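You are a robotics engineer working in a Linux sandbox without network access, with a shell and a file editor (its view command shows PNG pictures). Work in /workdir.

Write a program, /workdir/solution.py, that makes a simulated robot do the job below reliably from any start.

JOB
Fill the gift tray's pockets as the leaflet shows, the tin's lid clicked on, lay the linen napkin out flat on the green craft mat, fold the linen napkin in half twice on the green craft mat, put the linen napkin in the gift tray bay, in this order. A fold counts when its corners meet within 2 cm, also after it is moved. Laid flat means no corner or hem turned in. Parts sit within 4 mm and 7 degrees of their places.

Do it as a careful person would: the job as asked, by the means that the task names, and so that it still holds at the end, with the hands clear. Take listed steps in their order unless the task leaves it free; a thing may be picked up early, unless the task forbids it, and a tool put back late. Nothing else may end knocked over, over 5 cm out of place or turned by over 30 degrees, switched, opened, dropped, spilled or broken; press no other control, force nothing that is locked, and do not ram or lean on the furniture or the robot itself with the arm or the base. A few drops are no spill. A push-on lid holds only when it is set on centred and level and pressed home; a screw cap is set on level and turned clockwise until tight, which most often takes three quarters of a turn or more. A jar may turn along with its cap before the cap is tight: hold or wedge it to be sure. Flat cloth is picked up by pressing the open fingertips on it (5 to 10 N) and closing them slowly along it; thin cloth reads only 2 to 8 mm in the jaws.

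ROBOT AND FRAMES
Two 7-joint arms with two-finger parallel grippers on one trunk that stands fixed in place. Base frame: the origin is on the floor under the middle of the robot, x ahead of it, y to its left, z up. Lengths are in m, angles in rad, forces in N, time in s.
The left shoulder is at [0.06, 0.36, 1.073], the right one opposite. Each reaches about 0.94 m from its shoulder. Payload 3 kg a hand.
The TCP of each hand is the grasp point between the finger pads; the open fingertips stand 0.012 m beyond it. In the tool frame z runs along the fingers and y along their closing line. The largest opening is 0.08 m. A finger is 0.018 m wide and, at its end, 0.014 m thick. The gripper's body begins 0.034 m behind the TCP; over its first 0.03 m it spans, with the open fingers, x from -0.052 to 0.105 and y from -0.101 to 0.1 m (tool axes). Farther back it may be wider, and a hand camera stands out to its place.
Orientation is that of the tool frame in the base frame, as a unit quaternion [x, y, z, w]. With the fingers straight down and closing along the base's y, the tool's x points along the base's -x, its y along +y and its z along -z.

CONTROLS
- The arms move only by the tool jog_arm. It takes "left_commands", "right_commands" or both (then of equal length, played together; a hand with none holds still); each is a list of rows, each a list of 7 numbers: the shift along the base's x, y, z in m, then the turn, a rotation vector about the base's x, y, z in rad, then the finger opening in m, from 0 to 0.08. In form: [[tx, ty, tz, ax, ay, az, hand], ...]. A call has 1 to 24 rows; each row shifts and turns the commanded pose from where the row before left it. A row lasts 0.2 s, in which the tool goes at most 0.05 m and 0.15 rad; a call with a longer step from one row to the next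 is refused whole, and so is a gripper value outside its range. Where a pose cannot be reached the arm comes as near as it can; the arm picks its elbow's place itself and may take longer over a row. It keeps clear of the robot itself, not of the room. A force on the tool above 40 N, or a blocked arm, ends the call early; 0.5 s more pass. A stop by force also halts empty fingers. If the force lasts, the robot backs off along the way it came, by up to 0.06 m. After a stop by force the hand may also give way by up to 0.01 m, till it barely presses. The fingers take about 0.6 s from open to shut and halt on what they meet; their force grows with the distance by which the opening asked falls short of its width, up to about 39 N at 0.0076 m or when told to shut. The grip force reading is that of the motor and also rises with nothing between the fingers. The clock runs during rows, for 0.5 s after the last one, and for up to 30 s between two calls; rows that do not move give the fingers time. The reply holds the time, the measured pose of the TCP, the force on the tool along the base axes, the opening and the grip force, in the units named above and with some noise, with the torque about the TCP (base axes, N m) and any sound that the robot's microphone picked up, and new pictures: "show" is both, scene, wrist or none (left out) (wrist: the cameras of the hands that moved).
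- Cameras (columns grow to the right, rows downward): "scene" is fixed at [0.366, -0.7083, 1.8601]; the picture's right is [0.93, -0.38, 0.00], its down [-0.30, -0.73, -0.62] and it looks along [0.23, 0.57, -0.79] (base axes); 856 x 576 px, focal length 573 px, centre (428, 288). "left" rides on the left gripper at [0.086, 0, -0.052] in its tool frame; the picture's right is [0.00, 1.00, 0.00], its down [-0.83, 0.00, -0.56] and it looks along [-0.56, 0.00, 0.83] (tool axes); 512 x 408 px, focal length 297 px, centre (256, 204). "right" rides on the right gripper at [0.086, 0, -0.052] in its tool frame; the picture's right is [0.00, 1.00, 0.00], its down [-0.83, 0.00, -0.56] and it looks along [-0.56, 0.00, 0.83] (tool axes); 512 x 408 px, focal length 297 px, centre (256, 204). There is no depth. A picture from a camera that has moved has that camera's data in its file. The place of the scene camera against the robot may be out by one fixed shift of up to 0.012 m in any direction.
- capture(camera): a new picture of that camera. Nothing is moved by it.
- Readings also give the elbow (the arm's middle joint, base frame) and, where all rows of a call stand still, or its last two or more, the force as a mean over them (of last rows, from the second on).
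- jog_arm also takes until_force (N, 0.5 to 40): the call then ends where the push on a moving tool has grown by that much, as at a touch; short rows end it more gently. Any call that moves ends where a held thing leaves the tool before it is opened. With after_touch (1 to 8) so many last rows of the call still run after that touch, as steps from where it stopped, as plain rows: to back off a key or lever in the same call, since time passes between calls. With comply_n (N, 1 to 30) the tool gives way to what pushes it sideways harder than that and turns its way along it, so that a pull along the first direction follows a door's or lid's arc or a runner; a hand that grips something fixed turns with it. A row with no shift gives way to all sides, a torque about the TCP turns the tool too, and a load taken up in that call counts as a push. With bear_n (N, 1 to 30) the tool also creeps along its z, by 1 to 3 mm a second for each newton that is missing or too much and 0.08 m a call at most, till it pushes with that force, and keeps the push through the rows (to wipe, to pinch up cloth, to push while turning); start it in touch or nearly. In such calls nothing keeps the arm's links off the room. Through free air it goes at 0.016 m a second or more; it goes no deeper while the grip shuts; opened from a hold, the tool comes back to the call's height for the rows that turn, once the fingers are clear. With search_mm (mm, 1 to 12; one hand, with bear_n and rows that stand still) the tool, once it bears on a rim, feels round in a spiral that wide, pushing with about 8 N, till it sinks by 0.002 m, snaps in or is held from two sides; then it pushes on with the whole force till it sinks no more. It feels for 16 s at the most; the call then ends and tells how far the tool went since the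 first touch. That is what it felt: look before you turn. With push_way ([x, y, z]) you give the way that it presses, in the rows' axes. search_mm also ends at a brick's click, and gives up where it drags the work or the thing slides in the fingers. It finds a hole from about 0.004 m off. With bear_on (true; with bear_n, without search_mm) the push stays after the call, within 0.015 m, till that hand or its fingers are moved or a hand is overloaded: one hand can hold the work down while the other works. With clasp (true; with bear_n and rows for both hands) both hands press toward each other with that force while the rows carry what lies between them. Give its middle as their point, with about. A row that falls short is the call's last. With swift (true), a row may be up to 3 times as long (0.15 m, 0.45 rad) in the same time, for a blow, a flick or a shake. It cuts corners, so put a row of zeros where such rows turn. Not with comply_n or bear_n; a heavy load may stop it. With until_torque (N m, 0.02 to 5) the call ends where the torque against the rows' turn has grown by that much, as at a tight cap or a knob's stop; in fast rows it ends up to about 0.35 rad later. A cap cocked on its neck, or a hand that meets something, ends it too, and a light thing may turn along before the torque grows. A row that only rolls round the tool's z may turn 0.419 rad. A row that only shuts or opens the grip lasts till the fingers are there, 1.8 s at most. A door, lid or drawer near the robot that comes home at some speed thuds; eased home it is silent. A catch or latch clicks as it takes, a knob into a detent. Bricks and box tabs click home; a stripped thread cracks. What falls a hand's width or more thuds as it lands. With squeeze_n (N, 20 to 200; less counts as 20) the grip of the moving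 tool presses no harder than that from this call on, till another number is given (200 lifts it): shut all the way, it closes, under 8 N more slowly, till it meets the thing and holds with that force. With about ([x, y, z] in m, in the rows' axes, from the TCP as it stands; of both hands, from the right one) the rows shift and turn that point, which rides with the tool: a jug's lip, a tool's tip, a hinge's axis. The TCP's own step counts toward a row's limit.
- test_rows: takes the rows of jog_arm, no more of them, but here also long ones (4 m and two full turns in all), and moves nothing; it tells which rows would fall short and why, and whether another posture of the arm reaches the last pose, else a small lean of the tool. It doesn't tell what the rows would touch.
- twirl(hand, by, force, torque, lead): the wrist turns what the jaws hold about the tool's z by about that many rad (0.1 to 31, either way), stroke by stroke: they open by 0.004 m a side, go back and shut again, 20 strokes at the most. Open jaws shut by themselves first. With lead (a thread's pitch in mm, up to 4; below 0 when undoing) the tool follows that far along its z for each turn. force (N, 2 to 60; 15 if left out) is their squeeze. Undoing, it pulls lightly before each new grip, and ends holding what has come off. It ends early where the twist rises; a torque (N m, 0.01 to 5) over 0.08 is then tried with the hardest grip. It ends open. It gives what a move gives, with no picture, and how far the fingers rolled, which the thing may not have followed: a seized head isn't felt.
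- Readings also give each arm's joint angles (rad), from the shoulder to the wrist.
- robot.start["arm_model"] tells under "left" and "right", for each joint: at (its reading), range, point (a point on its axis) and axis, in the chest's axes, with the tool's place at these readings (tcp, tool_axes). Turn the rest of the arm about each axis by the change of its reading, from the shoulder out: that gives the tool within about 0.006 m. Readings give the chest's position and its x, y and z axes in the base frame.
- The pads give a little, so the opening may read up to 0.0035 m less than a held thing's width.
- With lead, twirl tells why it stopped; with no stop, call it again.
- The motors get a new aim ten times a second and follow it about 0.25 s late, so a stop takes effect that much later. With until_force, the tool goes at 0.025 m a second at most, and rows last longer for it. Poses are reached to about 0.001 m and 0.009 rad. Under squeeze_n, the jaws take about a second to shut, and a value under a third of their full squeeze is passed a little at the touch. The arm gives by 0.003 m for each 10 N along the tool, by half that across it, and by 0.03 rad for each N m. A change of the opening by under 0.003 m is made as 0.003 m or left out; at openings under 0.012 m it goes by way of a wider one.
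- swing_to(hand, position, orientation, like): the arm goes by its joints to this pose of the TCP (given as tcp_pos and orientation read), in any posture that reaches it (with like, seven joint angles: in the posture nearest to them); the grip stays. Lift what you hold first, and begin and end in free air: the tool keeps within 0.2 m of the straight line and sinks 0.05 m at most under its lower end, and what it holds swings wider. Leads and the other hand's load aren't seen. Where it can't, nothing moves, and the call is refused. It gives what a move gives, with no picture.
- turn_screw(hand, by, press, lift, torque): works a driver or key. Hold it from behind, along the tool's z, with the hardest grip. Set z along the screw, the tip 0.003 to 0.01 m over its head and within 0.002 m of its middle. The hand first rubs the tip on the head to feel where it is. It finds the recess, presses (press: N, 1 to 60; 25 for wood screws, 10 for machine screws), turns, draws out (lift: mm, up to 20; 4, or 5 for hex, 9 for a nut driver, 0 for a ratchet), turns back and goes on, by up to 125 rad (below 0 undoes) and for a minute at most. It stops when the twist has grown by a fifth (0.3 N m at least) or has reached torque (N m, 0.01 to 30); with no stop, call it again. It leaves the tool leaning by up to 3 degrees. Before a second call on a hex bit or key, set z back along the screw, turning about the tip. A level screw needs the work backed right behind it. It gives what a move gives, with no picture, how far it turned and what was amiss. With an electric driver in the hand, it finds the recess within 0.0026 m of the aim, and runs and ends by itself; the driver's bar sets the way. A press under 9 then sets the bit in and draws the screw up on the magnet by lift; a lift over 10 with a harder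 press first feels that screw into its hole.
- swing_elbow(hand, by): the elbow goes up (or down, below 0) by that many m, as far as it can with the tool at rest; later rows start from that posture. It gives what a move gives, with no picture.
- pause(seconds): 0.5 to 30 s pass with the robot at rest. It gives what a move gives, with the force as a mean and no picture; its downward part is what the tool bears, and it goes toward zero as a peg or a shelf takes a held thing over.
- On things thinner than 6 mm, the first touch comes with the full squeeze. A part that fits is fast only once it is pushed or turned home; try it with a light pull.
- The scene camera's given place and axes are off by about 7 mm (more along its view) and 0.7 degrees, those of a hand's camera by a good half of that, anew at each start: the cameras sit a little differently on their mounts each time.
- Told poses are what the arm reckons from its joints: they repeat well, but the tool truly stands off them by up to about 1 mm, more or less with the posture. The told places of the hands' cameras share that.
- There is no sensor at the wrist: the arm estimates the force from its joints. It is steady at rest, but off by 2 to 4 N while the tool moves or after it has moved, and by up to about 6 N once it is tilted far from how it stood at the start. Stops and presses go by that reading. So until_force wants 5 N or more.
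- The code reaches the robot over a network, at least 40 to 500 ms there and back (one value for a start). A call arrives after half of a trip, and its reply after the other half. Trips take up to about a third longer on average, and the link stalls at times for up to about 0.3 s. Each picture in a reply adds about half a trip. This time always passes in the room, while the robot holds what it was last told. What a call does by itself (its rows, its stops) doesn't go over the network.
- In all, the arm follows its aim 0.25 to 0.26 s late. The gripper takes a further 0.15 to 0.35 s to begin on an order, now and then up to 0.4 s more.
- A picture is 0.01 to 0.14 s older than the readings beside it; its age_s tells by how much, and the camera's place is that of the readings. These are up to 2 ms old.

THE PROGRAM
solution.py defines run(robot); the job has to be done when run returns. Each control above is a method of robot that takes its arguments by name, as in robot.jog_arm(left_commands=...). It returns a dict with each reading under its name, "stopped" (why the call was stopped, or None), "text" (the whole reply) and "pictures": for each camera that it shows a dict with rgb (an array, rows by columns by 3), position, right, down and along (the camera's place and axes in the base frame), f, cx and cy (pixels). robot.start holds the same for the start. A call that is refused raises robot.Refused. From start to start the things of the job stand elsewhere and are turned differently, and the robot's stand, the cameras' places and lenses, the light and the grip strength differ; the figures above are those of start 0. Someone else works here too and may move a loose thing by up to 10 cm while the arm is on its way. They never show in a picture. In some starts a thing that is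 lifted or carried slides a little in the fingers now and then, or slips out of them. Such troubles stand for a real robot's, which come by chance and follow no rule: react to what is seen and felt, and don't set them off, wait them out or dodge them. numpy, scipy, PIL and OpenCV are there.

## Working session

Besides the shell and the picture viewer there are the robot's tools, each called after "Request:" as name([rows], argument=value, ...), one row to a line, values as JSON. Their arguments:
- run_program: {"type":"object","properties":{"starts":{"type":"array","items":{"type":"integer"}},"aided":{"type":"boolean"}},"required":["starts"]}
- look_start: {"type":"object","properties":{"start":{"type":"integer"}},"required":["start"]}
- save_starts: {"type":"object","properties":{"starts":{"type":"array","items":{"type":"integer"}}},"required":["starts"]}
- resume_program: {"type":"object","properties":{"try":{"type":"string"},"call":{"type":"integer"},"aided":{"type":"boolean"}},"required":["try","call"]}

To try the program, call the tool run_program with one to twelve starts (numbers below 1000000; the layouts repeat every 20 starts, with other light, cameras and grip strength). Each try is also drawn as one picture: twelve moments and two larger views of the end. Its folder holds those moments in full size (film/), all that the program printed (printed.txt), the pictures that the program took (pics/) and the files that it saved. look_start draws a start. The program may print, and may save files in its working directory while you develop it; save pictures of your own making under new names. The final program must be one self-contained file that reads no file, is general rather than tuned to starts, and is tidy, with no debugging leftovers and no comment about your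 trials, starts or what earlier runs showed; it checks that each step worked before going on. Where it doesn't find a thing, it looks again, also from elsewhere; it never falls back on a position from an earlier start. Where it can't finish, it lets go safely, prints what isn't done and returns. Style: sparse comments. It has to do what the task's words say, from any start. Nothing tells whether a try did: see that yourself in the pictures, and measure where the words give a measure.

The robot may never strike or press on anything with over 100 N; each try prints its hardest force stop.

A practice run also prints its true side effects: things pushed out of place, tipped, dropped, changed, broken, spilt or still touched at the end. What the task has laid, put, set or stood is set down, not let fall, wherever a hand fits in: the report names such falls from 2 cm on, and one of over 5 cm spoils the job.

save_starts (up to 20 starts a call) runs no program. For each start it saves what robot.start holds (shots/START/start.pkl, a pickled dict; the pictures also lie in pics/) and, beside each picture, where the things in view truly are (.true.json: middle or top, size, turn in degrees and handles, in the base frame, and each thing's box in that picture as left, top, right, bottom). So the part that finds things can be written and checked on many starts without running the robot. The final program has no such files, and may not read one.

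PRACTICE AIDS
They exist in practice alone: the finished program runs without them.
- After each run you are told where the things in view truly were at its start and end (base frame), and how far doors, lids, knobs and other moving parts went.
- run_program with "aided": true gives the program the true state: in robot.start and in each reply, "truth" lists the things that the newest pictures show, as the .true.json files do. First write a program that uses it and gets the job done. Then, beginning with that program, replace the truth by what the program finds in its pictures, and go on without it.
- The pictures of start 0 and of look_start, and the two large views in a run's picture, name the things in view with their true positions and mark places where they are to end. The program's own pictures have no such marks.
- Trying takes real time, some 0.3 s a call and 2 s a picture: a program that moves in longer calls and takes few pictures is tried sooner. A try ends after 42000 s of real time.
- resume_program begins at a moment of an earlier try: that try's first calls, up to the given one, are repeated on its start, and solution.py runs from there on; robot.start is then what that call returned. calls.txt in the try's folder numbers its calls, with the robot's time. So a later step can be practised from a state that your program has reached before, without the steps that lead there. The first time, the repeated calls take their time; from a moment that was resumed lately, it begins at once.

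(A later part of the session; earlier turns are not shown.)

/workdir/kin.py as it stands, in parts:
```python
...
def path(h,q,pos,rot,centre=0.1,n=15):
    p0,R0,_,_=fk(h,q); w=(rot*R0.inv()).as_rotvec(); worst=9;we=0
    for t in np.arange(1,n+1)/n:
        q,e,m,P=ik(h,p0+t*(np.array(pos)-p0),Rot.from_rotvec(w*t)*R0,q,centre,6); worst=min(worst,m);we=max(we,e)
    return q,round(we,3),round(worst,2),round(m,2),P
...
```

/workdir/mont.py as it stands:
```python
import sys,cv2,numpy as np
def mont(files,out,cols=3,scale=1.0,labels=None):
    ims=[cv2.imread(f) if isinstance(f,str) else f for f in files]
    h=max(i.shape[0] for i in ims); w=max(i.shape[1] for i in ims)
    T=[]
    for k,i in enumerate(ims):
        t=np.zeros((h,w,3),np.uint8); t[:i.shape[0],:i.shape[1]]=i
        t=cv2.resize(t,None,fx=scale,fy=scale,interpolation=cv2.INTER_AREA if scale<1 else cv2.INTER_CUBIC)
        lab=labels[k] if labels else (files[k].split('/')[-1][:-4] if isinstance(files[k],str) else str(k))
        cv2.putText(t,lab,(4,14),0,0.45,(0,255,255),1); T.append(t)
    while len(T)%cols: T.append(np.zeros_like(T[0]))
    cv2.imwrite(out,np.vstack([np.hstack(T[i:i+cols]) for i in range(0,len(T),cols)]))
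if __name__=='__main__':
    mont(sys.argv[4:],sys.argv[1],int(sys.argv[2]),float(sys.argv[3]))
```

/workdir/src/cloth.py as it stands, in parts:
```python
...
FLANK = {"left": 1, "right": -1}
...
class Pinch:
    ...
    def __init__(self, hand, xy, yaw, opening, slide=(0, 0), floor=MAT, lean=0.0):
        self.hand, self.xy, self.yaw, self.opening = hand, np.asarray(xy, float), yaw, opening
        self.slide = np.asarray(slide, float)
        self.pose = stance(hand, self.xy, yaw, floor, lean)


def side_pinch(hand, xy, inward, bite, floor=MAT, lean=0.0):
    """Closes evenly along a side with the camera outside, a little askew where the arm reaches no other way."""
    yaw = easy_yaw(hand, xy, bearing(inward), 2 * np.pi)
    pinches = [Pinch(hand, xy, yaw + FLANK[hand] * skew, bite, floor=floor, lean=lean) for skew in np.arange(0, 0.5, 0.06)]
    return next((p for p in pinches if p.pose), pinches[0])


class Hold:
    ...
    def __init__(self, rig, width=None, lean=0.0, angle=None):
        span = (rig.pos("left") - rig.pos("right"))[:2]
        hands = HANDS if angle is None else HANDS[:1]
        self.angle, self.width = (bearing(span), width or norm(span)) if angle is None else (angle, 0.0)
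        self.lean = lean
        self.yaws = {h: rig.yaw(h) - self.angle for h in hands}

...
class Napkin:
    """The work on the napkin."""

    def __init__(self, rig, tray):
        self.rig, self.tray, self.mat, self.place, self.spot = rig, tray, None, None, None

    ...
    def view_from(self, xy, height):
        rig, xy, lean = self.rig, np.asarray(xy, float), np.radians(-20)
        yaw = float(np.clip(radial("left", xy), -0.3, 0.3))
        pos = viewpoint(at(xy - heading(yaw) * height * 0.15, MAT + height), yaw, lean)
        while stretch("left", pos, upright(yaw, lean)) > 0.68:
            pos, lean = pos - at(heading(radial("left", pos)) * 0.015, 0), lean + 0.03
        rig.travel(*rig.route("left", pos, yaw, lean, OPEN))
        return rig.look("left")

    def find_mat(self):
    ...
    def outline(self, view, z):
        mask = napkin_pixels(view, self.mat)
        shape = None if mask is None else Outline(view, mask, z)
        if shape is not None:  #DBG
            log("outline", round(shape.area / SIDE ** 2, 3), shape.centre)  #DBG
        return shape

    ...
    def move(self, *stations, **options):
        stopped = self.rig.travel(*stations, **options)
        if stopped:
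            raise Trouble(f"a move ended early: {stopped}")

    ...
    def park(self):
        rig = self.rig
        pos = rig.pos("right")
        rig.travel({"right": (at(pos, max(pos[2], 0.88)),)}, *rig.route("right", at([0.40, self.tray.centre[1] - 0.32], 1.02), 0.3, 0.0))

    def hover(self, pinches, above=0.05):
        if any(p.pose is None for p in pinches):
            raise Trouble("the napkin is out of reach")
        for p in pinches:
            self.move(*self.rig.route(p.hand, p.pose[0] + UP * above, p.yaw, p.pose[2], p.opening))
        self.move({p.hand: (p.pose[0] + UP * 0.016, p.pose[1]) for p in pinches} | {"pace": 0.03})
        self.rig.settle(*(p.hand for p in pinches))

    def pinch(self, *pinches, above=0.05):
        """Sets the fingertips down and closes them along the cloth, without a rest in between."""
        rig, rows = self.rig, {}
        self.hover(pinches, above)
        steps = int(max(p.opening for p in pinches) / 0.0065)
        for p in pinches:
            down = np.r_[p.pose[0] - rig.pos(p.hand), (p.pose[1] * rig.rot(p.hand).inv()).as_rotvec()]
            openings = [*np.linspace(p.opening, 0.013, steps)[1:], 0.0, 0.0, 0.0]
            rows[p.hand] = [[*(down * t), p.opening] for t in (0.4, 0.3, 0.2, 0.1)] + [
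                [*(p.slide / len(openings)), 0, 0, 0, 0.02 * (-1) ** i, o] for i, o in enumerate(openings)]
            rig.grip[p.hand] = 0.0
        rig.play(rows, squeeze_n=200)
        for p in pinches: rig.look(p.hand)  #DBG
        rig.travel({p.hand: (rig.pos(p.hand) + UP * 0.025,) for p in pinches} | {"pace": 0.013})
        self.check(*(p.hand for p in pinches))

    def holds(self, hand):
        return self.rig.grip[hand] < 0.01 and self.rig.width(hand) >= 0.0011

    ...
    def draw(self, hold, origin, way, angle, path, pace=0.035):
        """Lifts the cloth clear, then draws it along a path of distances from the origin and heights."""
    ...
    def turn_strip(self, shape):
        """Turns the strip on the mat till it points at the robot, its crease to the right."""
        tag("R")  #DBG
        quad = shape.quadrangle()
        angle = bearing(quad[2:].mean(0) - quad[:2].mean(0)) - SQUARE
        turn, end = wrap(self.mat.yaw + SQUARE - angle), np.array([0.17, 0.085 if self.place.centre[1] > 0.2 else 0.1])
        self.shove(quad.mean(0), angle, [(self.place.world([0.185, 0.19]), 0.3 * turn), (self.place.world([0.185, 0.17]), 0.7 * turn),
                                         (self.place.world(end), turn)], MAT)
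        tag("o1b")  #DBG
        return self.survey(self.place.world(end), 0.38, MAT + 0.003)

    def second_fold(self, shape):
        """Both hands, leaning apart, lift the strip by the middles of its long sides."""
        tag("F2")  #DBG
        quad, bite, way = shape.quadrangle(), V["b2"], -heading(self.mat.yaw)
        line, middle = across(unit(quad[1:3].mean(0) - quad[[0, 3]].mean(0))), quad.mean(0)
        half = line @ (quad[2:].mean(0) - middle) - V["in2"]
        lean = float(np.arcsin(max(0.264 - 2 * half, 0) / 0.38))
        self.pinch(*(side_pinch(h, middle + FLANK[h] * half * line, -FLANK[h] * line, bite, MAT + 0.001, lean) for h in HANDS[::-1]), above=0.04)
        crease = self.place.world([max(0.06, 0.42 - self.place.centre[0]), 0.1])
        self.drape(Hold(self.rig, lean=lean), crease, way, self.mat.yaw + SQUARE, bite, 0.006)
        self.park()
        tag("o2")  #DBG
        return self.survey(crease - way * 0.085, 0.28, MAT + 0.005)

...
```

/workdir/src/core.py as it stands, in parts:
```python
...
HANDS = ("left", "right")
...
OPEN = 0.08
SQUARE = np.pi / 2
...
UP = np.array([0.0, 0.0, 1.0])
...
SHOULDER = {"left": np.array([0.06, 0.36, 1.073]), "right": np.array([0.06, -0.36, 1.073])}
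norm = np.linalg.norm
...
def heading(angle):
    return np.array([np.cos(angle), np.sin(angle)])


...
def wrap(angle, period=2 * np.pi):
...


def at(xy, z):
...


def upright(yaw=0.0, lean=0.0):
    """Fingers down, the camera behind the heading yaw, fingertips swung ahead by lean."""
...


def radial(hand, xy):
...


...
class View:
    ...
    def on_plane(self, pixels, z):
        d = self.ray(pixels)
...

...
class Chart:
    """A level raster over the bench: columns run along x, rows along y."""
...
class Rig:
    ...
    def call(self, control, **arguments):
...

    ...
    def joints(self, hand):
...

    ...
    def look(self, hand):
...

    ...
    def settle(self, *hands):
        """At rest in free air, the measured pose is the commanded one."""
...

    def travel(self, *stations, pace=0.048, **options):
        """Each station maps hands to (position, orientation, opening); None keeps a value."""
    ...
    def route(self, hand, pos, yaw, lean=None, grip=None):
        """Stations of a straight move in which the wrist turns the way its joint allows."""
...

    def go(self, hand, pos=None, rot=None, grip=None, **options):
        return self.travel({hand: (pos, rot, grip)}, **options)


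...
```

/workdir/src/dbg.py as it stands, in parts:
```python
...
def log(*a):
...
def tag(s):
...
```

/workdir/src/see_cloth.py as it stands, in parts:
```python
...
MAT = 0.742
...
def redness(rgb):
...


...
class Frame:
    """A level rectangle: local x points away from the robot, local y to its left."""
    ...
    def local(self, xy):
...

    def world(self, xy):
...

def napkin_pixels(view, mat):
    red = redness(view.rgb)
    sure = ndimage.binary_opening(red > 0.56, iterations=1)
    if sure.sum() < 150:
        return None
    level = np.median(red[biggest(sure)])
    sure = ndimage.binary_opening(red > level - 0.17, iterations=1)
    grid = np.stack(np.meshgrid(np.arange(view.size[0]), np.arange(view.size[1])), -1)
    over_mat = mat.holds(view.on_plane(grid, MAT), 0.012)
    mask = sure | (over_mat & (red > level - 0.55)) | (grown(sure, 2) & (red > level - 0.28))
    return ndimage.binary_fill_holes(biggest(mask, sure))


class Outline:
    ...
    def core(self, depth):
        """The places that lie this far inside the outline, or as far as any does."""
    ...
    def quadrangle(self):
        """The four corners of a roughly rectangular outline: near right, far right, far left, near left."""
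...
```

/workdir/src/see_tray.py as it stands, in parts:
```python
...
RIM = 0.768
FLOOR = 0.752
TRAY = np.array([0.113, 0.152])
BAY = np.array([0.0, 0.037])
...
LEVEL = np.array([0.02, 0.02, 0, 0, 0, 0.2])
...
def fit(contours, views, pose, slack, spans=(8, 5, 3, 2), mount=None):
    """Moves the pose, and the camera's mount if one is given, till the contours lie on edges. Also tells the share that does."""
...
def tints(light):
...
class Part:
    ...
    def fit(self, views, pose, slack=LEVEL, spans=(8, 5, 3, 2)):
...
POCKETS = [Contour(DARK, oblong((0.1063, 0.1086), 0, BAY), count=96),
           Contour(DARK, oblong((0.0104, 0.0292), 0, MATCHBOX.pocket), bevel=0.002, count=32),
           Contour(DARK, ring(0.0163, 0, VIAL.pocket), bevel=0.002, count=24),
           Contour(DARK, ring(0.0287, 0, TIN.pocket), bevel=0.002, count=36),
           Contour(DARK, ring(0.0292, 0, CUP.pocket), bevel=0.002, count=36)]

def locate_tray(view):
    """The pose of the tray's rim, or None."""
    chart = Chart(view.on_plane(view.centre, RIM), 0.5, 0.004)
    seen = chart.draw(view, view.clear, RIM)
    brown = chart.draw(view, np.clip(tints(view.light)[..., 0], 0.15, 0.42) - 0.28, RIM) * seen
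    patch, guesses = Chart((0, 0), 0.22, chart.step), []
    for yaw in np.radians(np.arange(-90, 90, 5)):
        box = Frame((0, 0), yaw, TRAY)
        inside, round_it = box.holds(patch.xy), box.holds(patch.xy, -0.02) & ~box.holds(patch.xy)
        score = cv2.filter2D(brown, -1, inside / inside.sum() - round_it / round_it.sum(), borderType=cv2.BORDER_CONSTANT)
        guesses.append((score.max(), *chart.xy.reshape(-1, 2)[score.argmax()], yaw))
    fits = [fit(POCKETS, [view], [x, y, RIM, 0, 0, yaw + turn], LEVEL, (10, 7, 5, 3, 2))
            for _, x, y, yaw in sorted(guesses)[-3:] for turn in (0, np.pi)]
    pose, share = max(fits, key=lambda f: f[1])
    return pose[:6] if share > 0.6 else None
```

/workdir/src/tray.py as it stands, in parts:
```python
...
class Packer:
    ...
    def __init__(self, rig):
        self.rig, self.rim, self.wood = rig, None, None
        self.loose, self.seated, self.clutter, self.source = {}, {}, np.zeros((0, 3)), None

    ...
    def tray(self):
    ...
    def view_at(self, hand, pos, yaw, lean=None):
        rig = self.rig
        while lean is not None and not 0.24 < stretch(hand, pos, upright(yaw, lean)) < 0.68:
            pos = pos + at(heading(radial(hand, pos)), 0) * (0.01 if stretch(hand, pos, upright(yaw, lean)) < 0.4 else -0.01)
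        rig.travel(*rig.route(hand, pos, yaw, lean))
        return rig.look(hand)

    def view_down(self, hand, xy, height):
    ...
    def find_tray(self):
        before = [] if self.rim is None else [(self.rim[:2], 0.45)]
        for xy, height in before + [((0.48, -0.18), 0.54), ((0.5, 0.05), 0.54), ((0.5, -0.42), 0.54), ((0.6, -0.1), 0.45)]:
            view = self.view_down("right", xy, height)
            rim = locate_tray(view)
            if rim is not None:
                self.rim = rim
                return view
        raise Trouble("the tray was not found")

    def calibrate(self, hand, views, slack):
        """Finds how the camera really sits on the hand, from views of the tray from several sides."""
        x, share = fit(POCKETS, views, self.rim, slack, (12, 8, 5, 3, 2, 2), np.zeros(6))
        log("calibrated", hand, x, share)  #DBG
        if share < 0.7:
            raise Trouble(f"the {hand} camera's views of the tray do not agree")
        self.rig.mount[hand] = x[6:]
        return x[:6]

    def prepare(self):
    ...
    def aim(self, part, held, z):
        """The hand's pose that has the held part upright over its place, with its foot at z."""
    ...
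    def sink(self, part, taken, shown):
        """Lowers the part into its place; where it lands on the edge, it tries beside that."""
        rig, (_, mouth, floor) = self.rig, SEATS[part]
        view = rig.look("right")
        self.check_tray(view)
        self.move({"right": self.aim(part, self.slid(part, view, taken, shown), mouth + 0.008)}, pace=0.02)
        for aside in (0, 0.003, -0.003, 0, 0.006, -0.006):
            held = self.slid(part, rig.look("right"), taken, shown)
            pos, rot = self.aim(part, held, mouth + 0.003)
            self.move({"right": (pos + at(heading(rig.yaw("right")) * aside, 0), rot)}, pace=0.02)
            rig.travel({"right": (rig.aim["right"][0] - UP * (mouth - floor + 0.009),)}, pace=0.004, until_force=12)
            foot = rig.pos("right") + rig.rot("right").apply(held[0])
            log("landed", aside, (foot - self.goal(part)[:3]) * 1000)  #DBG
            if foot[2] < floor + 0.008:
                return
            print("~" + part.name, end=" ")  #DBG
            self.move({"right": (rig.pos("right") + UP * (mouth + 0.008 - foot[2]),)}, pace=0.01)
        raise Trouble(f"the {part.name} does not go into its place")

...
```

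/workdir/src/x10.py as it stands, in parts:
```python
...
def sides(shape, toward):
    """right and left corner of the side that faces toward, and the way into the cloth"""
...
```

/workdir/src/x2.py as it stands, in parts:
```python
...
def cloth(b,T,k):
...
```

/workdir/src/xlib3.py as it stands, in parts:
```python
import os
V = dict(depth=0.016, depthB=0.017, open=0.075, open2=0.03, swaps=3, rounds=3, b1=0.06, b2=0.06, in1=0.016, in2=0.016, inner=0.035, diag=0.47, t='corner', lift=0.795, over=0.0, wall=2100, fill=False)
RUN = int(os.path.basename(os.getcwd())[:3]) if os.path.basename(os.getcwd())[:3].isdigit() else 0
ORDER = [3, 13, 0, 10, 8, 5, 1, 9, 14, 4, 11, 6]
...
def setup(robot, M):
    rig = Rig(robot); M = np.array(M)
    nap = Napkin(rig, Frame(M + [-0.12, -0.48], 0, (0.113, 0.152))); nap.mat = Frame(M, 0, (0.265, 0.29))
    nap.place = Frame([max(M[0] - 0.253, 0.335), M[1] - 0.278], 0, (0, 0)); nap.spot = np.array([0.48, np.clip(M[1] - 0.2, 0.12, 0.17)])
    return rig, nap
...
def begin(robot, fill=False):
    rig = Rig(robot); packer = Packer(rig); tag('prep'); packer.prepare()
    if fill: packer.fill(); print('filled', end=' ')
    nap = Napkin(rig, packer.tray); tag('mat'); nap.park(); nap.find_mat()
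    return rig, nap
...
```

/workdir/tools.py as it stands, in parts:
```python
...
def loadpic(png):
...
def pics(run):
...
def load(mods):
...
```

```bash
cd /workdir; cat mock.py | head -80; python3 - <<'E'
from tools import *
g=load(['core','see_cloth','see_air','see_tray'])
for p in pics('runs/036_start1'):
    if p['call']>=70:
        v=g['View'](loadpic(p['file']),np.array(p['mount']))
        chart=None
        x,share=g['fit'](g['POCKETS'],[v],[0.415,-0.18,0.768,0,0,0],g['LEVEL'],(10,7,5,3,2))
        x2,share2=g['fit'](g['POCKETS'][:3],[v],[0.415,-0.18,0.768,0,0,0],g['LEVEL'],(10,7,5,3,2))
        print(p['call'],x[:6],share,share2,g['locate_tray'](v))
E
python3 tools.py '036_start1' lid 4 0.7
```

```text
import sys,os,pickle,json,numpy as np,cv2
from scipy.spatial.transform import Rotation as Rot
class Mock:
    class Refused(Exception): pass
    def __init__(s,k,g):
        s.start=pickle.load(open(f'/workdir/shots/{k}/start.pkl','rb')); s.g=g
        T={}
        for c in('scene','left','right'):
            for t in json.load(open(f'/workdir/shots/{k}/pics/000_{c}.true.json'))['things']: T[t['name']]=t
        s.T=T; T['linen napkin']['lies_open']=1; s.start['truth']=list(T.values()); s.M=np.array(T['green craft mat']['top'][:2])
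        s.st={k:v for k,v in s.start.items() if k not in('pictures','arm_model')}; s.st['text']=''
        s.yaw={h:0.0 for h in('left','right')}; s.said=set()
    def rep(s): return dict(s.st,pictures={},stopped=None)
    def jog_arm(s,**a):
        for h in('left','right'):
            rows=a.get(h+'_commands')
            if rows is None: continue
            assert 1<=len(rows)<=24
            for r in rows:
                m=3 if a.get('swift') else 1
                assert np.linalg.norm(r[:3])<=0.05*m+1e-9 and np.linalg.norm(r[3:6])<=0.15*m+1e-9 and 0<=r[6]<=0.08,r
                p=np.array(s.st[h+'_tcp_pos'])+r[:3]; R=Rot.from_rotvec(r[3:6])*Rot.from_quat(s.st[h+'_orientation'])
                s.st[h+'_tcp_pos']=p.tolist(); s.st[h+'_orientation']=R.as_quat().tolist(); s.st[h+'_grip_width']=max(r[6],0.002)
                y=R.apply([0,1,0]); s.yaw[h]+=s.g['wrap'](np.arctan2(y[1],y[0])-np.pi/2-s.yaw[h])
                q=list(s.st[h+'_joint angles']); q[6]=(s.yaw[h]-s.g['radial'](h,p))*(1 if h=='left' else -1); s.st[h+'_joint angles']=q
                d=s.g['stretch'](h,p,R)
                if h=='right' and p[2]<0.78: s.last=p[:2]
                if (not 0.24<d<0.705 or (not -3.64<q[6]<2.07 and R.apply([0,0,1])[2]<-0.8)) and (s.g['TAG'][0],h) not in s.said: s.said.add((s.g['TAG'][0],h)); print('  !',s.g['TAG'][0],h,p.round(3),round(d,3),round(q[6],2))
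        W=[np.array(s.st[h+'_tcp_pos'])-0.19*Rot.from_quat(s.st[h+'_orientation']).apply([0,0,1]) for h in('left','right')]
        if np.linalg.norm(W[0]-W[1])<0.248: print('  ! wrists',s.g['TAG'][0],np.linalg.norm(W[0]-W[1]))
        s.st['t']+=0.5+0.2*len(rows or a.get('left_commands')); return s.rep()
    def pause(s,**a): return s.rep()
    def capture(s,camera):
        R=Rot.from_quat(s.st[camera+'_orientation']); pos=np.array(s.st[camera+'_tcp_pos'])+R.apply([0.086,0,-0.052])
        p=dict(position=pos,right=R.apply([0,1,0]),down=R.apply([-0.829,0,-0.559]),along=R.apply([-0.559,0,0.829]),f=297.,cx=256,cy=204,rgb=np.zeros((408,512,3),np.uint8))
        v=s.g['View'](p); xy=v.on_plane(np.stack(np.meshgrid(np.arange(512),np.arange(408)),-1),0.743)[...,:2]
        im=p['rgb']; im[:]=(180,150,110); im[(np.abs(xy-s.M)<[0.265,0.29]).all(-1)]=(60,90,75)
        g=s.g; t=g['TAG'][0]; H=g['heading']; nap=g['NAP'][0]
        if t.startswith('tip') or t=='B':
            h='left' if t in('B','tip right') else 'right'; A=np.array(s.st[h+'_tcp_pos']); side=s.side; im[:]=(190,185,175)
            u=np.linspace(0,1,61); phi=s.yaw[h]+np.pi-side*3.7+side*u*7.5
            P=A+np.c_[(0.06-0.03*u)[:,None]*H(phi).T,-np.interp(u,[0,.3,.42,.5,.58,.7,1],[.275,.33,.38,.44,.38,.34,.32])]
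            for i in sorted(range(60),key=lambda i:((pos-P[i])[:2]@H(phi[i])>0,-i)):
                out=(pos-P[i])[:2]@H(phi[i])>0; k=(1-0.9*u[i]) if out else 0.3
                cv2.fillConvexPoly(im,np.int32(v.project([A,P[i],P[i+1]])*16),tuple(np.array([170,80,55])*max(k,.3)),cv2.LINE_AA,4)
            s.T['linen napkin']['own_corners']=np.array([A,P[0],P[30],P[60]]).tolist(); cv2.imwrite('last.png',im[...,::-1])
        else:
            sq=np.array([[0,0],[1,0],[1,1],[0,1.]]); W=nap.place.world if nap.place else None
            poly=(s.M+[0.02,-0.5]+sq*0.15 if t=='mat' or g['ROUND'][0]==1 else W([.05,.02]+sq*[.165,.335]) if t=='o1' else W([.0,.003]+sq*[.335,.165]) if t=='o1b'
                  else W([.08,.1]+sq*.165) if t=='o2' else s.M+[-0.2,-0.52]+sq*0.167 if t=='o3' else s.M+([0.04,-0.28] if g['V']['t']!='edge' else [-0.2,-0.27])+sq*0.167 if t=='o2b' else W(sq*.331+[0.002,0.002]-(g['ROUND'][0]==2)*sq[:,::-1]*[0.02,0]))
            m=np.ones(xy.shape[:2],bool); c=poly.mean(0)
            for a,b in zip(poly,np.roll(poly,-1,0)):
                n=np.array([a[1]-b[1],b[0]-a[0]]); m&=((xy-a)@n)*((c-a)@n)>0
            im[m]=(140,68,48)
        return dict(s.rep(),pictures={camera:p})
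if __name__=='__main__':
    src=open('/workdir/solution.py').read(); os.chdir('/workdir/mockdir')
    for k in map(int,sys.argv[1:]):
        g={}; exec(compile(src,'solution','exec'),g); g['NAP']=[]; g['ROUND']=[0]; t0=g['tag']; g['tag']=lambda t,g=g,t0=t0:(t0(t),g['ROUND'].__setitem__(0,g['ROUND'][0]+(t=='o')))
        init=g['Napkin'].__init__
        def ini(self,*a,init=init,g=g): init(self,*a); g['NAP'].append(self)
        g['Napkin'].__init__=ini
        m=Mock(k,g); m.side=[-1,1][k%2]; m.T['linen napkin'].setdefault('own_corners',np.zeros((4,3)).tolist())
        g['Packer'].prepare=lambda self,m=m:setattr(self,'rim',np.r_[m.M+[-0.12,-0.48],0.768,0,0,0]); g['Packer'].fill=lambda self:None
        print('start',k); g['run'](m); print(' t',round(m.st['t']))
70 [ 0.4154 -0.1795  0.768   0.      0.      0.0006] 0.8660714285714286 1.0 None
72 [ 0.4154 -0.1796  0.768   0.      0.      0.0009] 0.8705357142857143 1.0 None
74 [ 0.4158 -0.1789  0.768   0.      0.      0.0005] 0.8303571428571429 0.9802631578947368 None
76 [ 0.4152 -0.1805  0.768   0.      0.      0.0023] 0.7633928571428571 0.9473684210526315 None
78 [ 0.4163 -0.1795  0.768   0.      0.      0.0024] 0.7364341085271318 0.8333333333333333 None
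```

```bash
cd /workdir; python3 - <<'E'
from tools import *
g=load(['core','see_cloth','see_air','see_tray']); globals().update({k:g[k] for k in ('Chart','Frame','RIM','TRAY','tints')})
for p in pics('runs/036_start1'):
    if p['call'] in (3,70,72) or p['tag']=='prep' and p['call']<4:
        view=g['View'](loadpic(p['file']),np.array(p['mount']))
        chart = Chart(view.on_plane(view.centre, RIM), 0.5, 0.004)
        seen = chart.draw(view, view.clear, RIM)
        brown = chart.draw(view, np.clip(tints(view.light)[..., 0], 0.15, 0.42) - 0.28, RIM) * seen
        patch, guesses = Chart((0, 0), 0.22, chart.step), []
        for yaw in np.radians(np.arange(-90, 90, 5)):
            box = Frame((0, 0), yaw, TRAY)
            inside, round_it = box.holds(patch.xy), box.holds(patch.xy, -0.02) & ~box.holds(patch.xy)
            score = cv2.filter2D(brown, -1, inside / inside.sum() - round_it / round_it.sum(), borderType=cv2.BORDER_CONSTANT)
            guesses.append((score.max(), *chart.xy.reshape(-1, 2)[score.argmax()], yaw))
        print(p['call'],np.array(sorted(guesses)[-4:]))
E
```

```text
3 [[ 0.1019  0.5428 -0.1124  1.4835]
 [ 0.102   0.5428 -0.1164 -1.5708]
 [ 0.1022  0.5468 -0.1084 -1.3963]
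 [ 0.1029  0.5468 -0.1044 -1.4835]]
70 [[ 0.093   0.5493 -0.1121 -1.309 ]
 [ 0.0931  0.5533 -0.1161 -1.2217]
 [ 0.0936  0.5493 -0.1281 -1.4835]
 [ 0.0937  0.5493 -0.1161 -1.3963]]
72 [[ 0.1006  0.5461 -0.1123 -1.5708]
 [ 0.101   0.5461 -0.1123  1.4835]
 [ 0.1014  0.5461 -0.1163 -1.4835]
 [ 0.1017  0.5501 -0.1123 -1.3963]]
```

View /workdir/v/a.png

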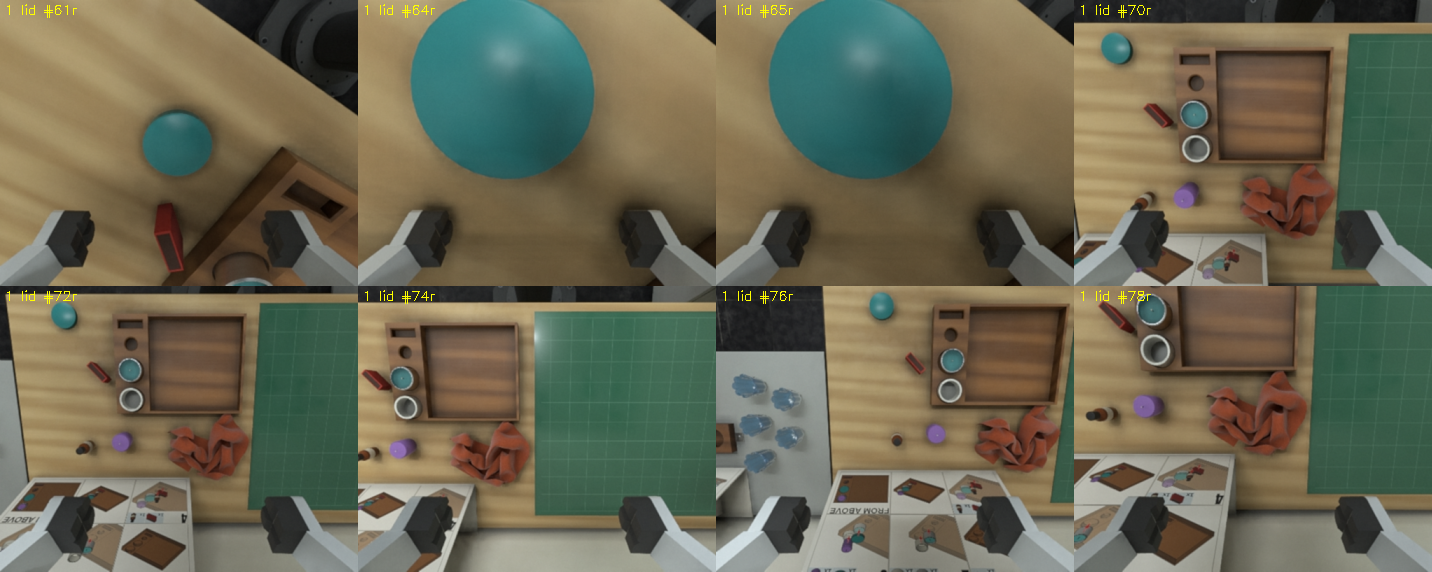

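```bash
cd /workdir; python3 - <<'E'
import re
p='src/see_tray.py'; s=open(p).read()
old=s[s.index('def locate_tray'):]
new='''def locate_tray(view, before=None):
    """The pose of the tray's rim, or None."""
    chart = Chart(view.on_plane(view.centre, RIM), 0.5, 0.004)
    brown = np.float32(np.interp(tints(view.light)[..., 0], (0.15, 0.42, 0.55, 0.7), (-0.13, 0.14, 0.14, -0.05)))
    brown = chart.draw(view, brown * view.clear, RIM)
    patch, guesses = Chart((0, 0), 0.22, chart.step), [] if before is None else [(1.0, *before[:2], before[5])]
    for yaw in np.radians(np.arange(-90, 90, 5)):
        box = Frame((0, 0), yaw, TRAY)
        inside, round_it = box.holds(patch.xy), box.holds(patch.xy, -0.02) & ~box.holds(patch.xy)
        score = cv2.filter2D(brown, -1, inside / inside.sum() - round_it / round_it.sum(), borderType=cv2.BORDER_CONSTANT)
        guesses.append((score.max(), *chart.xy.reshape(-1, 2)[score.argmax()], yaw))
    for _, x, y, yaw in sorted(guesses, reverse=True)[:16]:
        pose, share = max((fit(POCKETS, [view], [x, y, RIM, 0, 0, yaw + turn], LEVEL, (10, 7, 5, 3, 2)) for turn in (0, np.pi)), key=lambda f: f[1])
        if share > 0.68:
            return pose[:6]
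    return None
'''
open(p,'w').write(s.replace(old,new))
E
python3 - <<'E'
import sys; sys.path.insert(0,'/workdir')
from tools import *
import time
g=load(['core','see_cloth','see_air','see_tray'])
bad=0;n=0
for r in sorted(glob.glob('runs/0*_start*')):
    if not os.path.exists(r+'/pics.jsonl'): continue
    try: ps=pics(r)
    except Exception: continue
    ps=[p for p in ps if p['tag']=='prep'][:1]+([p for p in ps if p['tag']=='lid' and p['call']>=70] if r.endswith('036_start1') else [])
    for p in ps:
        if p['cam']!='right': continue
        v=g['View'](loadpic(p['file'])); t0=time.time(); x=g['locate_tray'](v); t=[t for t in p['truth'] or [] if t['name']=='gift tray']
        n+=1
        e=None if x is None or not t else np.linalg.norm(x[:2]-np.array(t[0].get('centre',t[0].get('top')))[:2])
        if x is None or (e and e>0.012) or time.time()-t0>0.8: print(r,p['call'],x,e,time.time()-t0)
print(n)
E
```

```text
runs/030_start7 3 None None 1.041027545928955
runs/036_start1 70 None None 0.9783916473388672
runs/036_start1 74 [ 0.4107 -0.1818  0.768   0.      0.      0.0041] None 0.9697041511535645
runs/036_start1 76 None None 1.0196681022644043
runs/036_start1 78 None None 0.9824950695037842
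41
```

```bash
cd /workdir; python3 - <<'E'
import sys; sys.path.insert(0,'/workdir')
from tools import *
g=load(['core','see_cloth','see_air','see_tray'])
F=[]
for r,c in (('runs/030_start7',3),('runs/036_start1',70),('runs/036_start9',3),('runs/036_start4',3),('runs/036_start0',3),('runs/036_start5',3)):
    p=[p for p in pics(r) if p['call']==c][0]
    v=g['View'](loadpic(p['file'])); t=g['tints'](v.light)
    a=cv2.applyColorMap(np.uint8(np.clip(t[...,0],0,1)*255),cv2.COLORMAP_TURBO)
    F.append(np.vstack([v.rgb[...,::-1],a]))
cv2.imwrite('v/a.png',cv2.resize(np.hstack(F),None,fx=0.55,fy=0.55))
E
```

```text
(no output)
```

View /workdir/v/a.png

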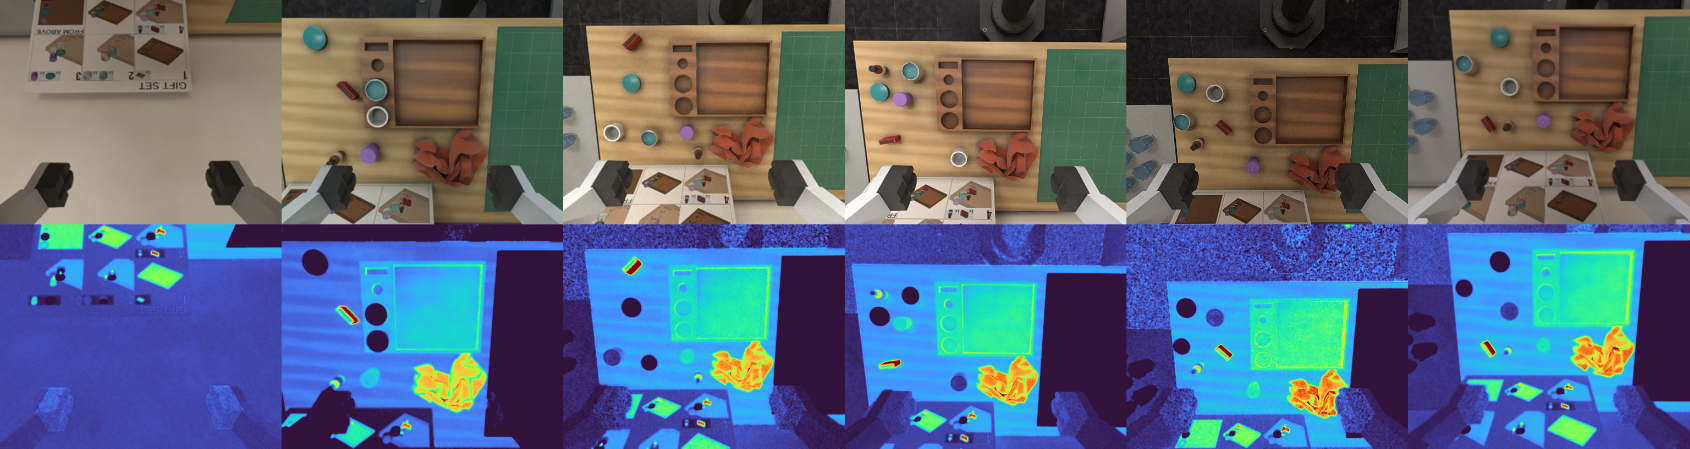

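```bash
cd /workdir; python3 - <<'E'
import sys; sys.path.insert(0,'/workdir')
from tools import *
g=load(['core','see_cloth','see_air','see_tray'])
rows=[]
for k in sorted(os.listdir('shots'),key=int):
  T={}
  for c in('scene','left','right'):
    for t in json.load(open(f'shots/{k}/pics/000_{c}.true.json'))['things']: T[t['name']]=t
  M=np.array(T['green craft mat']['top'][:2]); tray=M+[-0.12,-0.48]
  for c in ('left','right'):
    v=g['View'](loadpic(f'shots/{k}/pics/000_{c}.png')); t=g['tints'](v.light)
    def med(xy,h,z):
        ch=g['Chart'](xy,h,0.004); a=ch.draw(v,t,z); m=ch.draw(v,v.clear,z)>0.99
        return np.median(a[m],0) if m.sum()>30 else np.full(3,np.nan)
    warm=(t[...,1]>0.2)&(t[...,0]>0.05)&(v.clear>0)
    nap=t[...,0][(t[...,0]>0.58)&(t[...,1]>0.1)]
    rows.append([int(k),c=='right',med(tray+[0,-0.19],0.03,0.74)[0],med(tray+[0,0.037],0.08,0.745)[0],med(M-[0.1,0.2],0.08,0.742)[0],np.median(t[...,0][warm]) if warm.sum()>500 else np.nan,np.median(nap) if len(nap)>1500 else np.nan])
R=np.array(rows,float); print(len(R))
for i,n in enumerate(['bench','tray','mat','warm','nap']): print(n,np.nanpercentile(R[:,2+i],[0,5,50,95,100]))
print('tray-bench',np.nanpercentile(R[:,3]-R[:,2],[0,5,50,95,100]),'nap-tray',np.nanpercentile(R[:,6]-R[:,3],[0,5,50,95,100]),'tray-mat',np.nanpercentile(R[:,3]-R[:,4],[0,5,50,95,100]),'nap-mat',np.nanpercentile(R[:,6]-R[:,4],[0,5,50,95,100]))
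E
```

```text
40
bench [0.1392 0.1496 0.1901 0.2373 0.2642]
tray [0.3057 0.3067 0.3661 0.4068 0.4298]
mat [-0.488  -0.4797 -0.415  -0.3329 -0.2927]
warm [0.178  0.1862 0.2445 0.3673 0.3738]
nap [0.647  0.6712 0.7185 0.7633 0.775 ]
tray-bench [0.1478 0.1567 0.1676 0.1938 0.2143] nap-tray [0.3166 0.3333 0.3592 0.3736 0.3795] tray-mat [0.7137 0.7158 0.7736 0.8015 0.8052] nap-mat [1.0591 1.0615 1.1417 1.1745 1.1821]
```

```bash
cd /workdir; python3 - <<'E'
p='src/see_tray.py'; s=open(p).read()
s=s.replace('''    brown = np.float32(np.interp(tints(view.light)[..., 0], (0.15, 0.42, 0.55, 0.7), (-0.13, 0.14, 0.14, -0.05)))
''','''    red, yellow, light = np.moveaxis(tints(view.light), -1, 0)
    bench = np.quantile(np.r_[0.2, red[(yellow > 0.2) & (red > 0.05) & (light > 4.2)]], 0.3)
    brown = np.float32(np.interp(red - bench, (0.02, 0.13, 0.3, 0.4), (-0.1, 0.14, 0.14, -0.1)))
''')
open(p,'w').write(s)
E
python3 - <<'E'
import sys; sys.path.insert(0,'/workdir')
from tools import *
import time
g=load(['core','see_cloth','see_air','see_tray'])
bad=0;n=0
for r in sorted(glob.glob('runs/03[1-9]_start*')):
    if not os.path.exists(r+'/pics.jsonl'): continue
    ps=pics(r)
    ps=[p for p in ps if p['tag']=='prep'][:1]+([p for p in ps if p['tag']=='lid' and p['call']>=70] if r.endswith('036_start1') else [])
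    for p in ps:
        if p['cam']!='right': continue
        v=g['View'](loadpic(p['file'])); t0=time.time(); x=g['locate_tray'](v); t=[t for t in p['truth'] or [] if t['name']=='gift tray']
        n+=1
        e=None if x is None or not t else np.linalg.norm(x[:2]-np.array(t[0].get('centre',t[0].get('top')))[:2])
        if x is None or (e and e>0.012) or time.time()-t0>0.5: print(r,p['call'],x,e,time.time()-t0)
print(n)
E
```

```text
runs/036_start1 70 None None 0.98757004737854
runs/036_start1 76 None None 0.9988565444946289
runs/036_start1 78 None None 0.9975008964538574
40
```

```bash
cd /workdir; python3 - <<'E'
import sys; sys.path.insert(0,'/workdir')
from tools import *
g=load(['core','see_cloth','see_air','see_tray']); f0=g['fit']
def f(c,v,p,*a):
    r=f0(c,v,p,*a); print(np.array(p)[[0,1,5]],r[0][[0,1,5]],round(r[1],2)); return r
g['fit']=f
for p in pics('runs/036_start1'):
    if p['call'] in (70,):
        v=g['View'](loadpic(p['file'])); g['locate_tray'](v)
E
```

```text
[ 0.415  -0.1805  0.    ] [ 0.411  -0.1807  0.0035] 0.63
[ 0.415  -0.1805  3.1416] [ 0.4123 -0.1708  3.1258] 0.17
[ 0.415  -0.1765  0.0873] [ 0.411  -0.1807  0.0035] 0.63
[ 0.415  -0.1765  3.2289] [ 0.4111 -0.1711  3.1427] 0.2
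[ 0.411  -0.1765 -0.0873] [ 0.411  -0.1807  0.0037] 0.63
[ 0.411  -0.1765  3.0543] [ 0.4146 -0.1711  3.0904] 0.18
[ 0.423  -0.1605  0.1745] [ 0.4213 -0.166   0.1332] 0.14
[ 0.423  -0.1605  3.3161] [ 0.4163 -0.1626  3.2416] 0.11
[ 0.423  -0.1525  0.2618] [ 0.4263 -0.1579  0.1918] 0.15
[ 0.423  -0.1525  3.4034] [ 0.419  -0.1451  3.4228] 0.1
[ 0.431  -0.1445  0.3491] [ 0.432  -0.1425  0.3176] 0.1
[ 0.431  -0.1445  3.4907] [ 0.4271 -0.1449  3.417 ] 0.11
[ 0.423  -0.1245  1.2217] [ 0.4209 -0.1254  1.2146] 0.11
[ 0.423  -0.1245  4.3633] [ 0.4203 -0.1251  4.3371] 0.09
[ 0.427  -0.1245  1.1345] [ 0.4246 -0.13    1.174 ] 0.11
[ 0.427  -0.1245  4.2761] [ 0.4213 -0.1226  4.2876] 0.09
[ 0.427  -0.1325  1.309 ] [ 0.4302 -0.1409  1.3716] 0.12
[ 0.427  -0.1325  4.4506] [ 0.4136 -0.1353  4.4483] 0.08
[ 0.427  -0.1405  0.4363] [ 0.428  -0.1376  0.4345] 0.08
[ 0.427  -0.1405  3.5779] [ 0.4242 -0.1461  3.5813] 0.09
[ 0.423  -0.1325  1.0472] [ 0.426  -0.1393  1.1288] 0.14
[ 0.423  -0.1325  4.1888] [ 0.4224 -0.1344  4.1351] 0.1
[ 0.447  -0.1405 -1.5708] [ 0.4423 -0.1392 -1.5764] 0.14
[ 0.447  -0.1405  1.5708] [ 0.4491 -0.1394  1.5691] 0.33
[ 0.407  -0.1685 -0.1745] [ 0.4085 -0.1767 -0.0535] 0.21
[ 0.407  -0.1685  2.9671] [ 0.4135 -0.1702  3.0662] 0.19
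[ 0.435  -0.1325  1.3963] [ 0.4431 -0.1448  1.4989] 0.14
[ 0.435  -0.1325  4.5379] [ 0.4424 -0.1378  4.5713] 0.09
[ 0.423  -0.1245  0.9599] [ 0.4178 -0.1276  1.001 ] 0.09
[ 0.423  -0.1245  4.1015] [ 0.4233 -0.1297  4.0633] 0.12
[ 0.443  -0.1365  1.4835] [ 0.4491 -0.1394  1.5695] 0.33
[ 0.443  -0.1365  4.6251] [ 0.4428 -0.1401  4.6464] 0.1
```

```bash
cd /workdir; cp src/cloth.py src/cloth_v6.py; python3 - <<'E'
def sub(p,*pairs):
    s=open(p).read()
    for a,b in pairs:
        assert s.count(a)==1,(p,a,s.count(a)); s=s.replace(a,b)
    open(p,'w').write(s)
sub('src/see_tray.py',('if share > 0.68:','if share > 0.55:'))
sub('src/tray.py',('rim = locate_tray(view)','rim = locate_tray(view, self.rim)'),
 ('''        for aside in (0, 0.003, -0.003, 0, 0.006, -0.006):
''','''        for aside in np.array([(0, 0), (-2.5, 0), (2.5, 0), (-5, 0), (0, 2.5), (0, -2.5), (5, 0), (-2.5, 2.5), (-2.5, -2.5), (-7.5, 0)]) / 1000:
'''),
 ('at(heading(rig.yaw("right")) * aside, 0)','upright(rig.yaw("right")).apply(at(aside * [-1, 1], 0))'),
 ('''        self.rig.mount[hand] = x[6:]
''','''        self.rig.mount[hand] = x[6:]
        self.brown = np.median(Chart(self.tray.world(BAY), 0.07, 0.004).draw(views[-1], redness(views[-1].rgb), FLOOR))
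'''),
 ('self.rig, self.rim, self.wood = rig, None, None','self.rig, self.rim, self.wood, self.brown = rig, None, None, None'),
 ('''        rig.travel(*rig.route(hand, pos, yaw, lean))
        return rig.look(hand)''','''        rig.travel(*rig.route(hand, pos, yaw, lean))
        rig.untwist(hand)
        return rig.look(hand)'''))
sub('src/see_cloth.py',('def napkin_pixels(view, mat):','def napkin_pixels(view, mat, brown):'),('red > 0.56','red > brown + 0.18'))
sub('src/core.py',('''    def go(self, hand,''','''    def untwist(self, hand):
        """High above the bench, brings the arm back to its plain posture if it has left it."""
        q = self.joints(hand)
        if self.pos(hand)[2] > 1.0 and max(abs(q[2]), abs(q[4]) / 1.5) > 0.7:
            try:
                self.call("swing_to", hand=hand, position=self.aim[hand][0].tolist(), orientation=self.aim[hand][1].as_quat().tolist(),
                          like=[radial(hand, self.pos(hand)) * FLANK[hand] * FLANK[hand], 0.0, 0.0, q[3], 0.0, q[5], q[6]])
            except self.robot.Refused as e:
                log("REFUSED", e)  #DBG
                return
            self.settle(hand)

    def go(self, hand,'''.replace(' * FLANK[hand] * FLANK[hand]','')))
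sub('src/cloth.py',
 ('''    def __init__(self, rig, tray):
        self.rig, self.tray, self.mat, self.place, self.spot = rig, tray, None, None, None''','''    def __init__(self, rig, tray, brown):
        self.rig, self.tray, self.brown = rig, tray, brown
        self.mat, self.place, self.spot = None, None, None'''),
 ('napkin_pixels(view, self.mat)','napkin_pixels(view, self.mat, self.brown)'),
 ('''        rig.travel(*rig.route("left", pos, yaw, lean, OPEN))
''','''        rig.travel(*rig.route("left", pos, yaw, lean, OPEN))
        rig.untwist("left")
'''),
 ('''        rig = self.rig
        pos = rig.pos("right")
        rig.travel({"right": (at(pos, max(pos[2], 0.88)),)}, *rig.route("right", at([0.40, self.tray.centre[1] - 0.32], 1.02), 0.3, 0.0))
''','''        """Takes the right hand out of the way, past the left one if need be."""
        rig = self.rig
        for _ in range(3):
            pos = rig.pos("right")
            if not rig.travel({"right": (at(pos - [0, 0.03, 0], max(pos[2], 0.88)),)}, *rig.route("right", at([0.40, self.tray.centre[1] - 0.32], 1.02), 0.3, 0.0)):
                break
            rig.travel(*rig.route("left", at([0.5, rig.pos("left")[1] + 0.1], max(rig.pos("left")[2], 1.1)), 0.3))
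            rig.untwist("left")
        rig.untwist("right")
'''),
 ('''        for p in pinches:
            self.move(*self.rig.route(p.hand, p.pose[0] + UP * above, p.yaw, p.pose[2], p.opening))
''','''        wide = 0.04 * (len(pinches) > 1)
        for p in sorted(pinches, key=lambda p: p.hand):
            self.move(*self.rig.route(p.hand, p.pose[0] + [0, FLANK[p.hand] * wide, above + wide / 2], p.yaw, p.pose[2], p.opening))
'''),
 ('''        self.move({p.hand: (p.pose[0] + UP * 0.016, p.pose[1]) for p in pinches} | {"pace": 0.03})''',
  '''        self.move(*({p.hand: (p.pose[0] + UP * z, p.pose[1]) for p in pinches} | {"pace": 0.03} for z in (0.04, 0.018)))'''),
 ('def pinch(self, *pinches, above=0.05):','def pinch(self, *pinches, above=0.05, step=0.0065, lift=True):'),
 ('/ 0.0065)','/ step)'),
 ('''        for p in pinches: rig.look(p.hand)  #DBG
''','''        for p in pinches: rig.look(p.hand)  #DBG
        if not lift: return  #DBG
'''),
 ('''        turn, end = wrap(self.mat.yaw + SQUARE - angle), np.array([0.17, 0.085 if self.place.centre[1] > 0.2 else 0.1])
''','''        turn, end = wrap(self.mat.yaw + SQUARE - angle), np.array([0.17, 0.135])
        while end[1] > 0.088 and norm(self.place.world(end - [0, 0.068]) - SHOULDER["right"][:2]) > 0.77:
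            end[1] -= 0.005
'''),
 ('''    def second_fold(self, shape):
        """Both hands, leaning apart, lift the strip by the middles of its long sides."""
        tag("F2")  #DBG
        quad, bite, way = shape.quadrangle(), V["b2"], -heading(self.mat.yaw)
''','''    def strip_pinches(self, shape):
        quad, bite = shape.quadrangle(), V["b2"]
'''),
 ('''        self.pinch(*(side_pinch(h, middle + FLANK[h] * half * line, -FLANK[h] * line, bite, MAT + 0.001, lean) for h in HANDS[::-1]), above=0.04)
        crease = self.place.world([max(0.06, 0.42 - self.place.centre[0]), 0.1])
''','''        return [side_pinch(h, middle + FLANK[h] * half * line, -FLANK[h] * line, bite, MAT + 0.0037 - V["press"], lean) for h in HANDS[::-1]], lean

    def second_fold(self, shape):
        """Both hands, leaning apart, lift the strip by the middles of its long sides."""
        tag("F2")  #DBG
        bite, way = V["b2"], -heading(self.mat.yaw)
        pinches, lean = self.strip_pinches(shape)
        self.pinch(*pinches, above=0.04, step=V["step"])
        crease = self.place.world([max(0.06, 0.42 - self.place.centre[0]), max(self.place.local(shape.centre)[1], 0.1)])
'''))
sub('src/xlib3.py',("nap = Napkin(rig, packer.tray)","nap = Napkin(rig, packer.tray, packer.brown)"),("(0.113, 0.152)))","(0.113, 0.152)), 0.37)"),("fill=False)\nRUN","fill=False, press=0.0027, step=0.0065)\nRUN"))
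E
grep -n "joint angles\|q\[" runs/036_start9/log.txt | sed -n '2,4p;30,31p' | cut -c1-200; python3 - <<'E'
import json,numpy as np
for r in ('036_start9','036_start4'):
  for l in open(f'/workdir/runs/{r}/pics.jsonl'):
    m=json.loads(l); c=m['cam']; s=m['state']
    if m['tag'] in('prep','o'):
        p=s[c+'_tcp_pos']; sh=0.36 if c=='left' else -0.36
        print(c,np.round(np.arctan2(p[1]-sh,p[0]-0.06),2),np.round(s[c+'_joint angles'],2))
E
```

```text
4:2 t4.1 w10 jog  R [0.5355, -0.1803, 1.1967] F[-1.6, 0.3, -0.3] g0.08 0.0N q[0.22, 0.12, 0.09, 1.56, 0.12, 1.88, 0.33]
6:4 t8.1 w18 jog  R [0.5411, -0.2428, 0.8998] F[-0.4, 0.1, 1.2] g0.08 0.0N q[0.14, 0.13, 0.09, 2.41, -0.01, 0.61, -1.4]
8:6 t11.3 w25 jog  R [0.4915, -0.2426, 0.9006] F[0.1, 0.3, -0.3] g0.08 0.0N q[0.21, 0.01, 0.05, 2.57, 0.0, 0.56, 0.01]
66:46 t90.9 w540 jog  L [0.4803, 0.3866, 1.2999] F[3.1, -1.1, -0.7] g0.0499 0.1N q[-0.17, -0.33, -0.17, 1.91, 0.61, 1.77, 1.3]
68:47 t93.2 w558 jog  R [0.4796, 0.1464, 1.4404] F[-1.0, 0.6, -4.0] g0.0017 42.0N q[0.26, 0.17, 0.46, 1.25, 0.89, 1.32, 1.93]
right 0.36 [0.22 0.12 0.09 1.56 0.12 1.88 0.33]
right 0.24 [ 0.14  0.13  0.09  2.41 -0.01  0.61 -1.4 ]
right 0.27 [0.22 0.01 0.05 2.57 0.   0.56 0.  ]
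right 0.28 [ 0.2  -0.07  0.09  2.67  0.    0.54  1.1 ]
right 0.11 [0.09 0.33 0.   1.73 0.04 1.52 0.08]
right -0.15 [-0.04  0.07 -0.1   2.08 -0.04  1.42 -0.12]
left -0.79 [ 0.5   0.49  0.32  1.82 -0.19  0.86  0.92]
left -0.79 [ 0.26  0.55  0.59  1.8  -0.38  0.9  -0.66]
left -0.7 [0.31 0.43 0.38 1.47 0.12 1.61 0.67]
left -0.6 [ 0.37  0.55  0.31  1.19 -0.09  1.61  0.36]
left -0.2 [-1.4  -0.54  1.38  1.97  0.41  1.64 -0.39]
left -0.21 [-1.39 -0.53  1.38  1.97  0.4   1.64 -0.38]
right 0.36 [0.15 0.12 0.17 1.56 0.12 1.88 0.33]
right 0.12 [-0.02  0.22  0.14  2.28 -0.05  0.65 -1.36]
right 0.14 [ 0.11  0.1   0.03  2.45 -0.01  0.59  0.02]
right 0.15 [ 0.16  0.03 -0.01  2.55  0.    0.57  1.1 ]
right 0.01 [ 0.01  0.47 -0.    1.5   0.01  1.6   0.  ]
right -0.24 [-0.12  0.22 -0.1   1.88 -0.06  1.47 -0.19]
left -0.79 [ 0.58  0.7   0.27  1.46 -0.21  1.01  0.91]
left -0.79 [ 0.38  0.76  0.54  1.45 -0.43  1.05 -0.67]
left -0.71 [0.41 0.63 0.34 1.16 0.09 1.71 0.71]
left -0.62 [ 0.43  0.58  0.28  1.17 -0.11  1.53  0.38]
left -0.29 [-2.13 -0.11  2.39  1.83  0.06  1.58 -0.05]
left -0.29 [-1.83 -0.16  2.06  1.84  0.12  1.57 -0.1 ]
```

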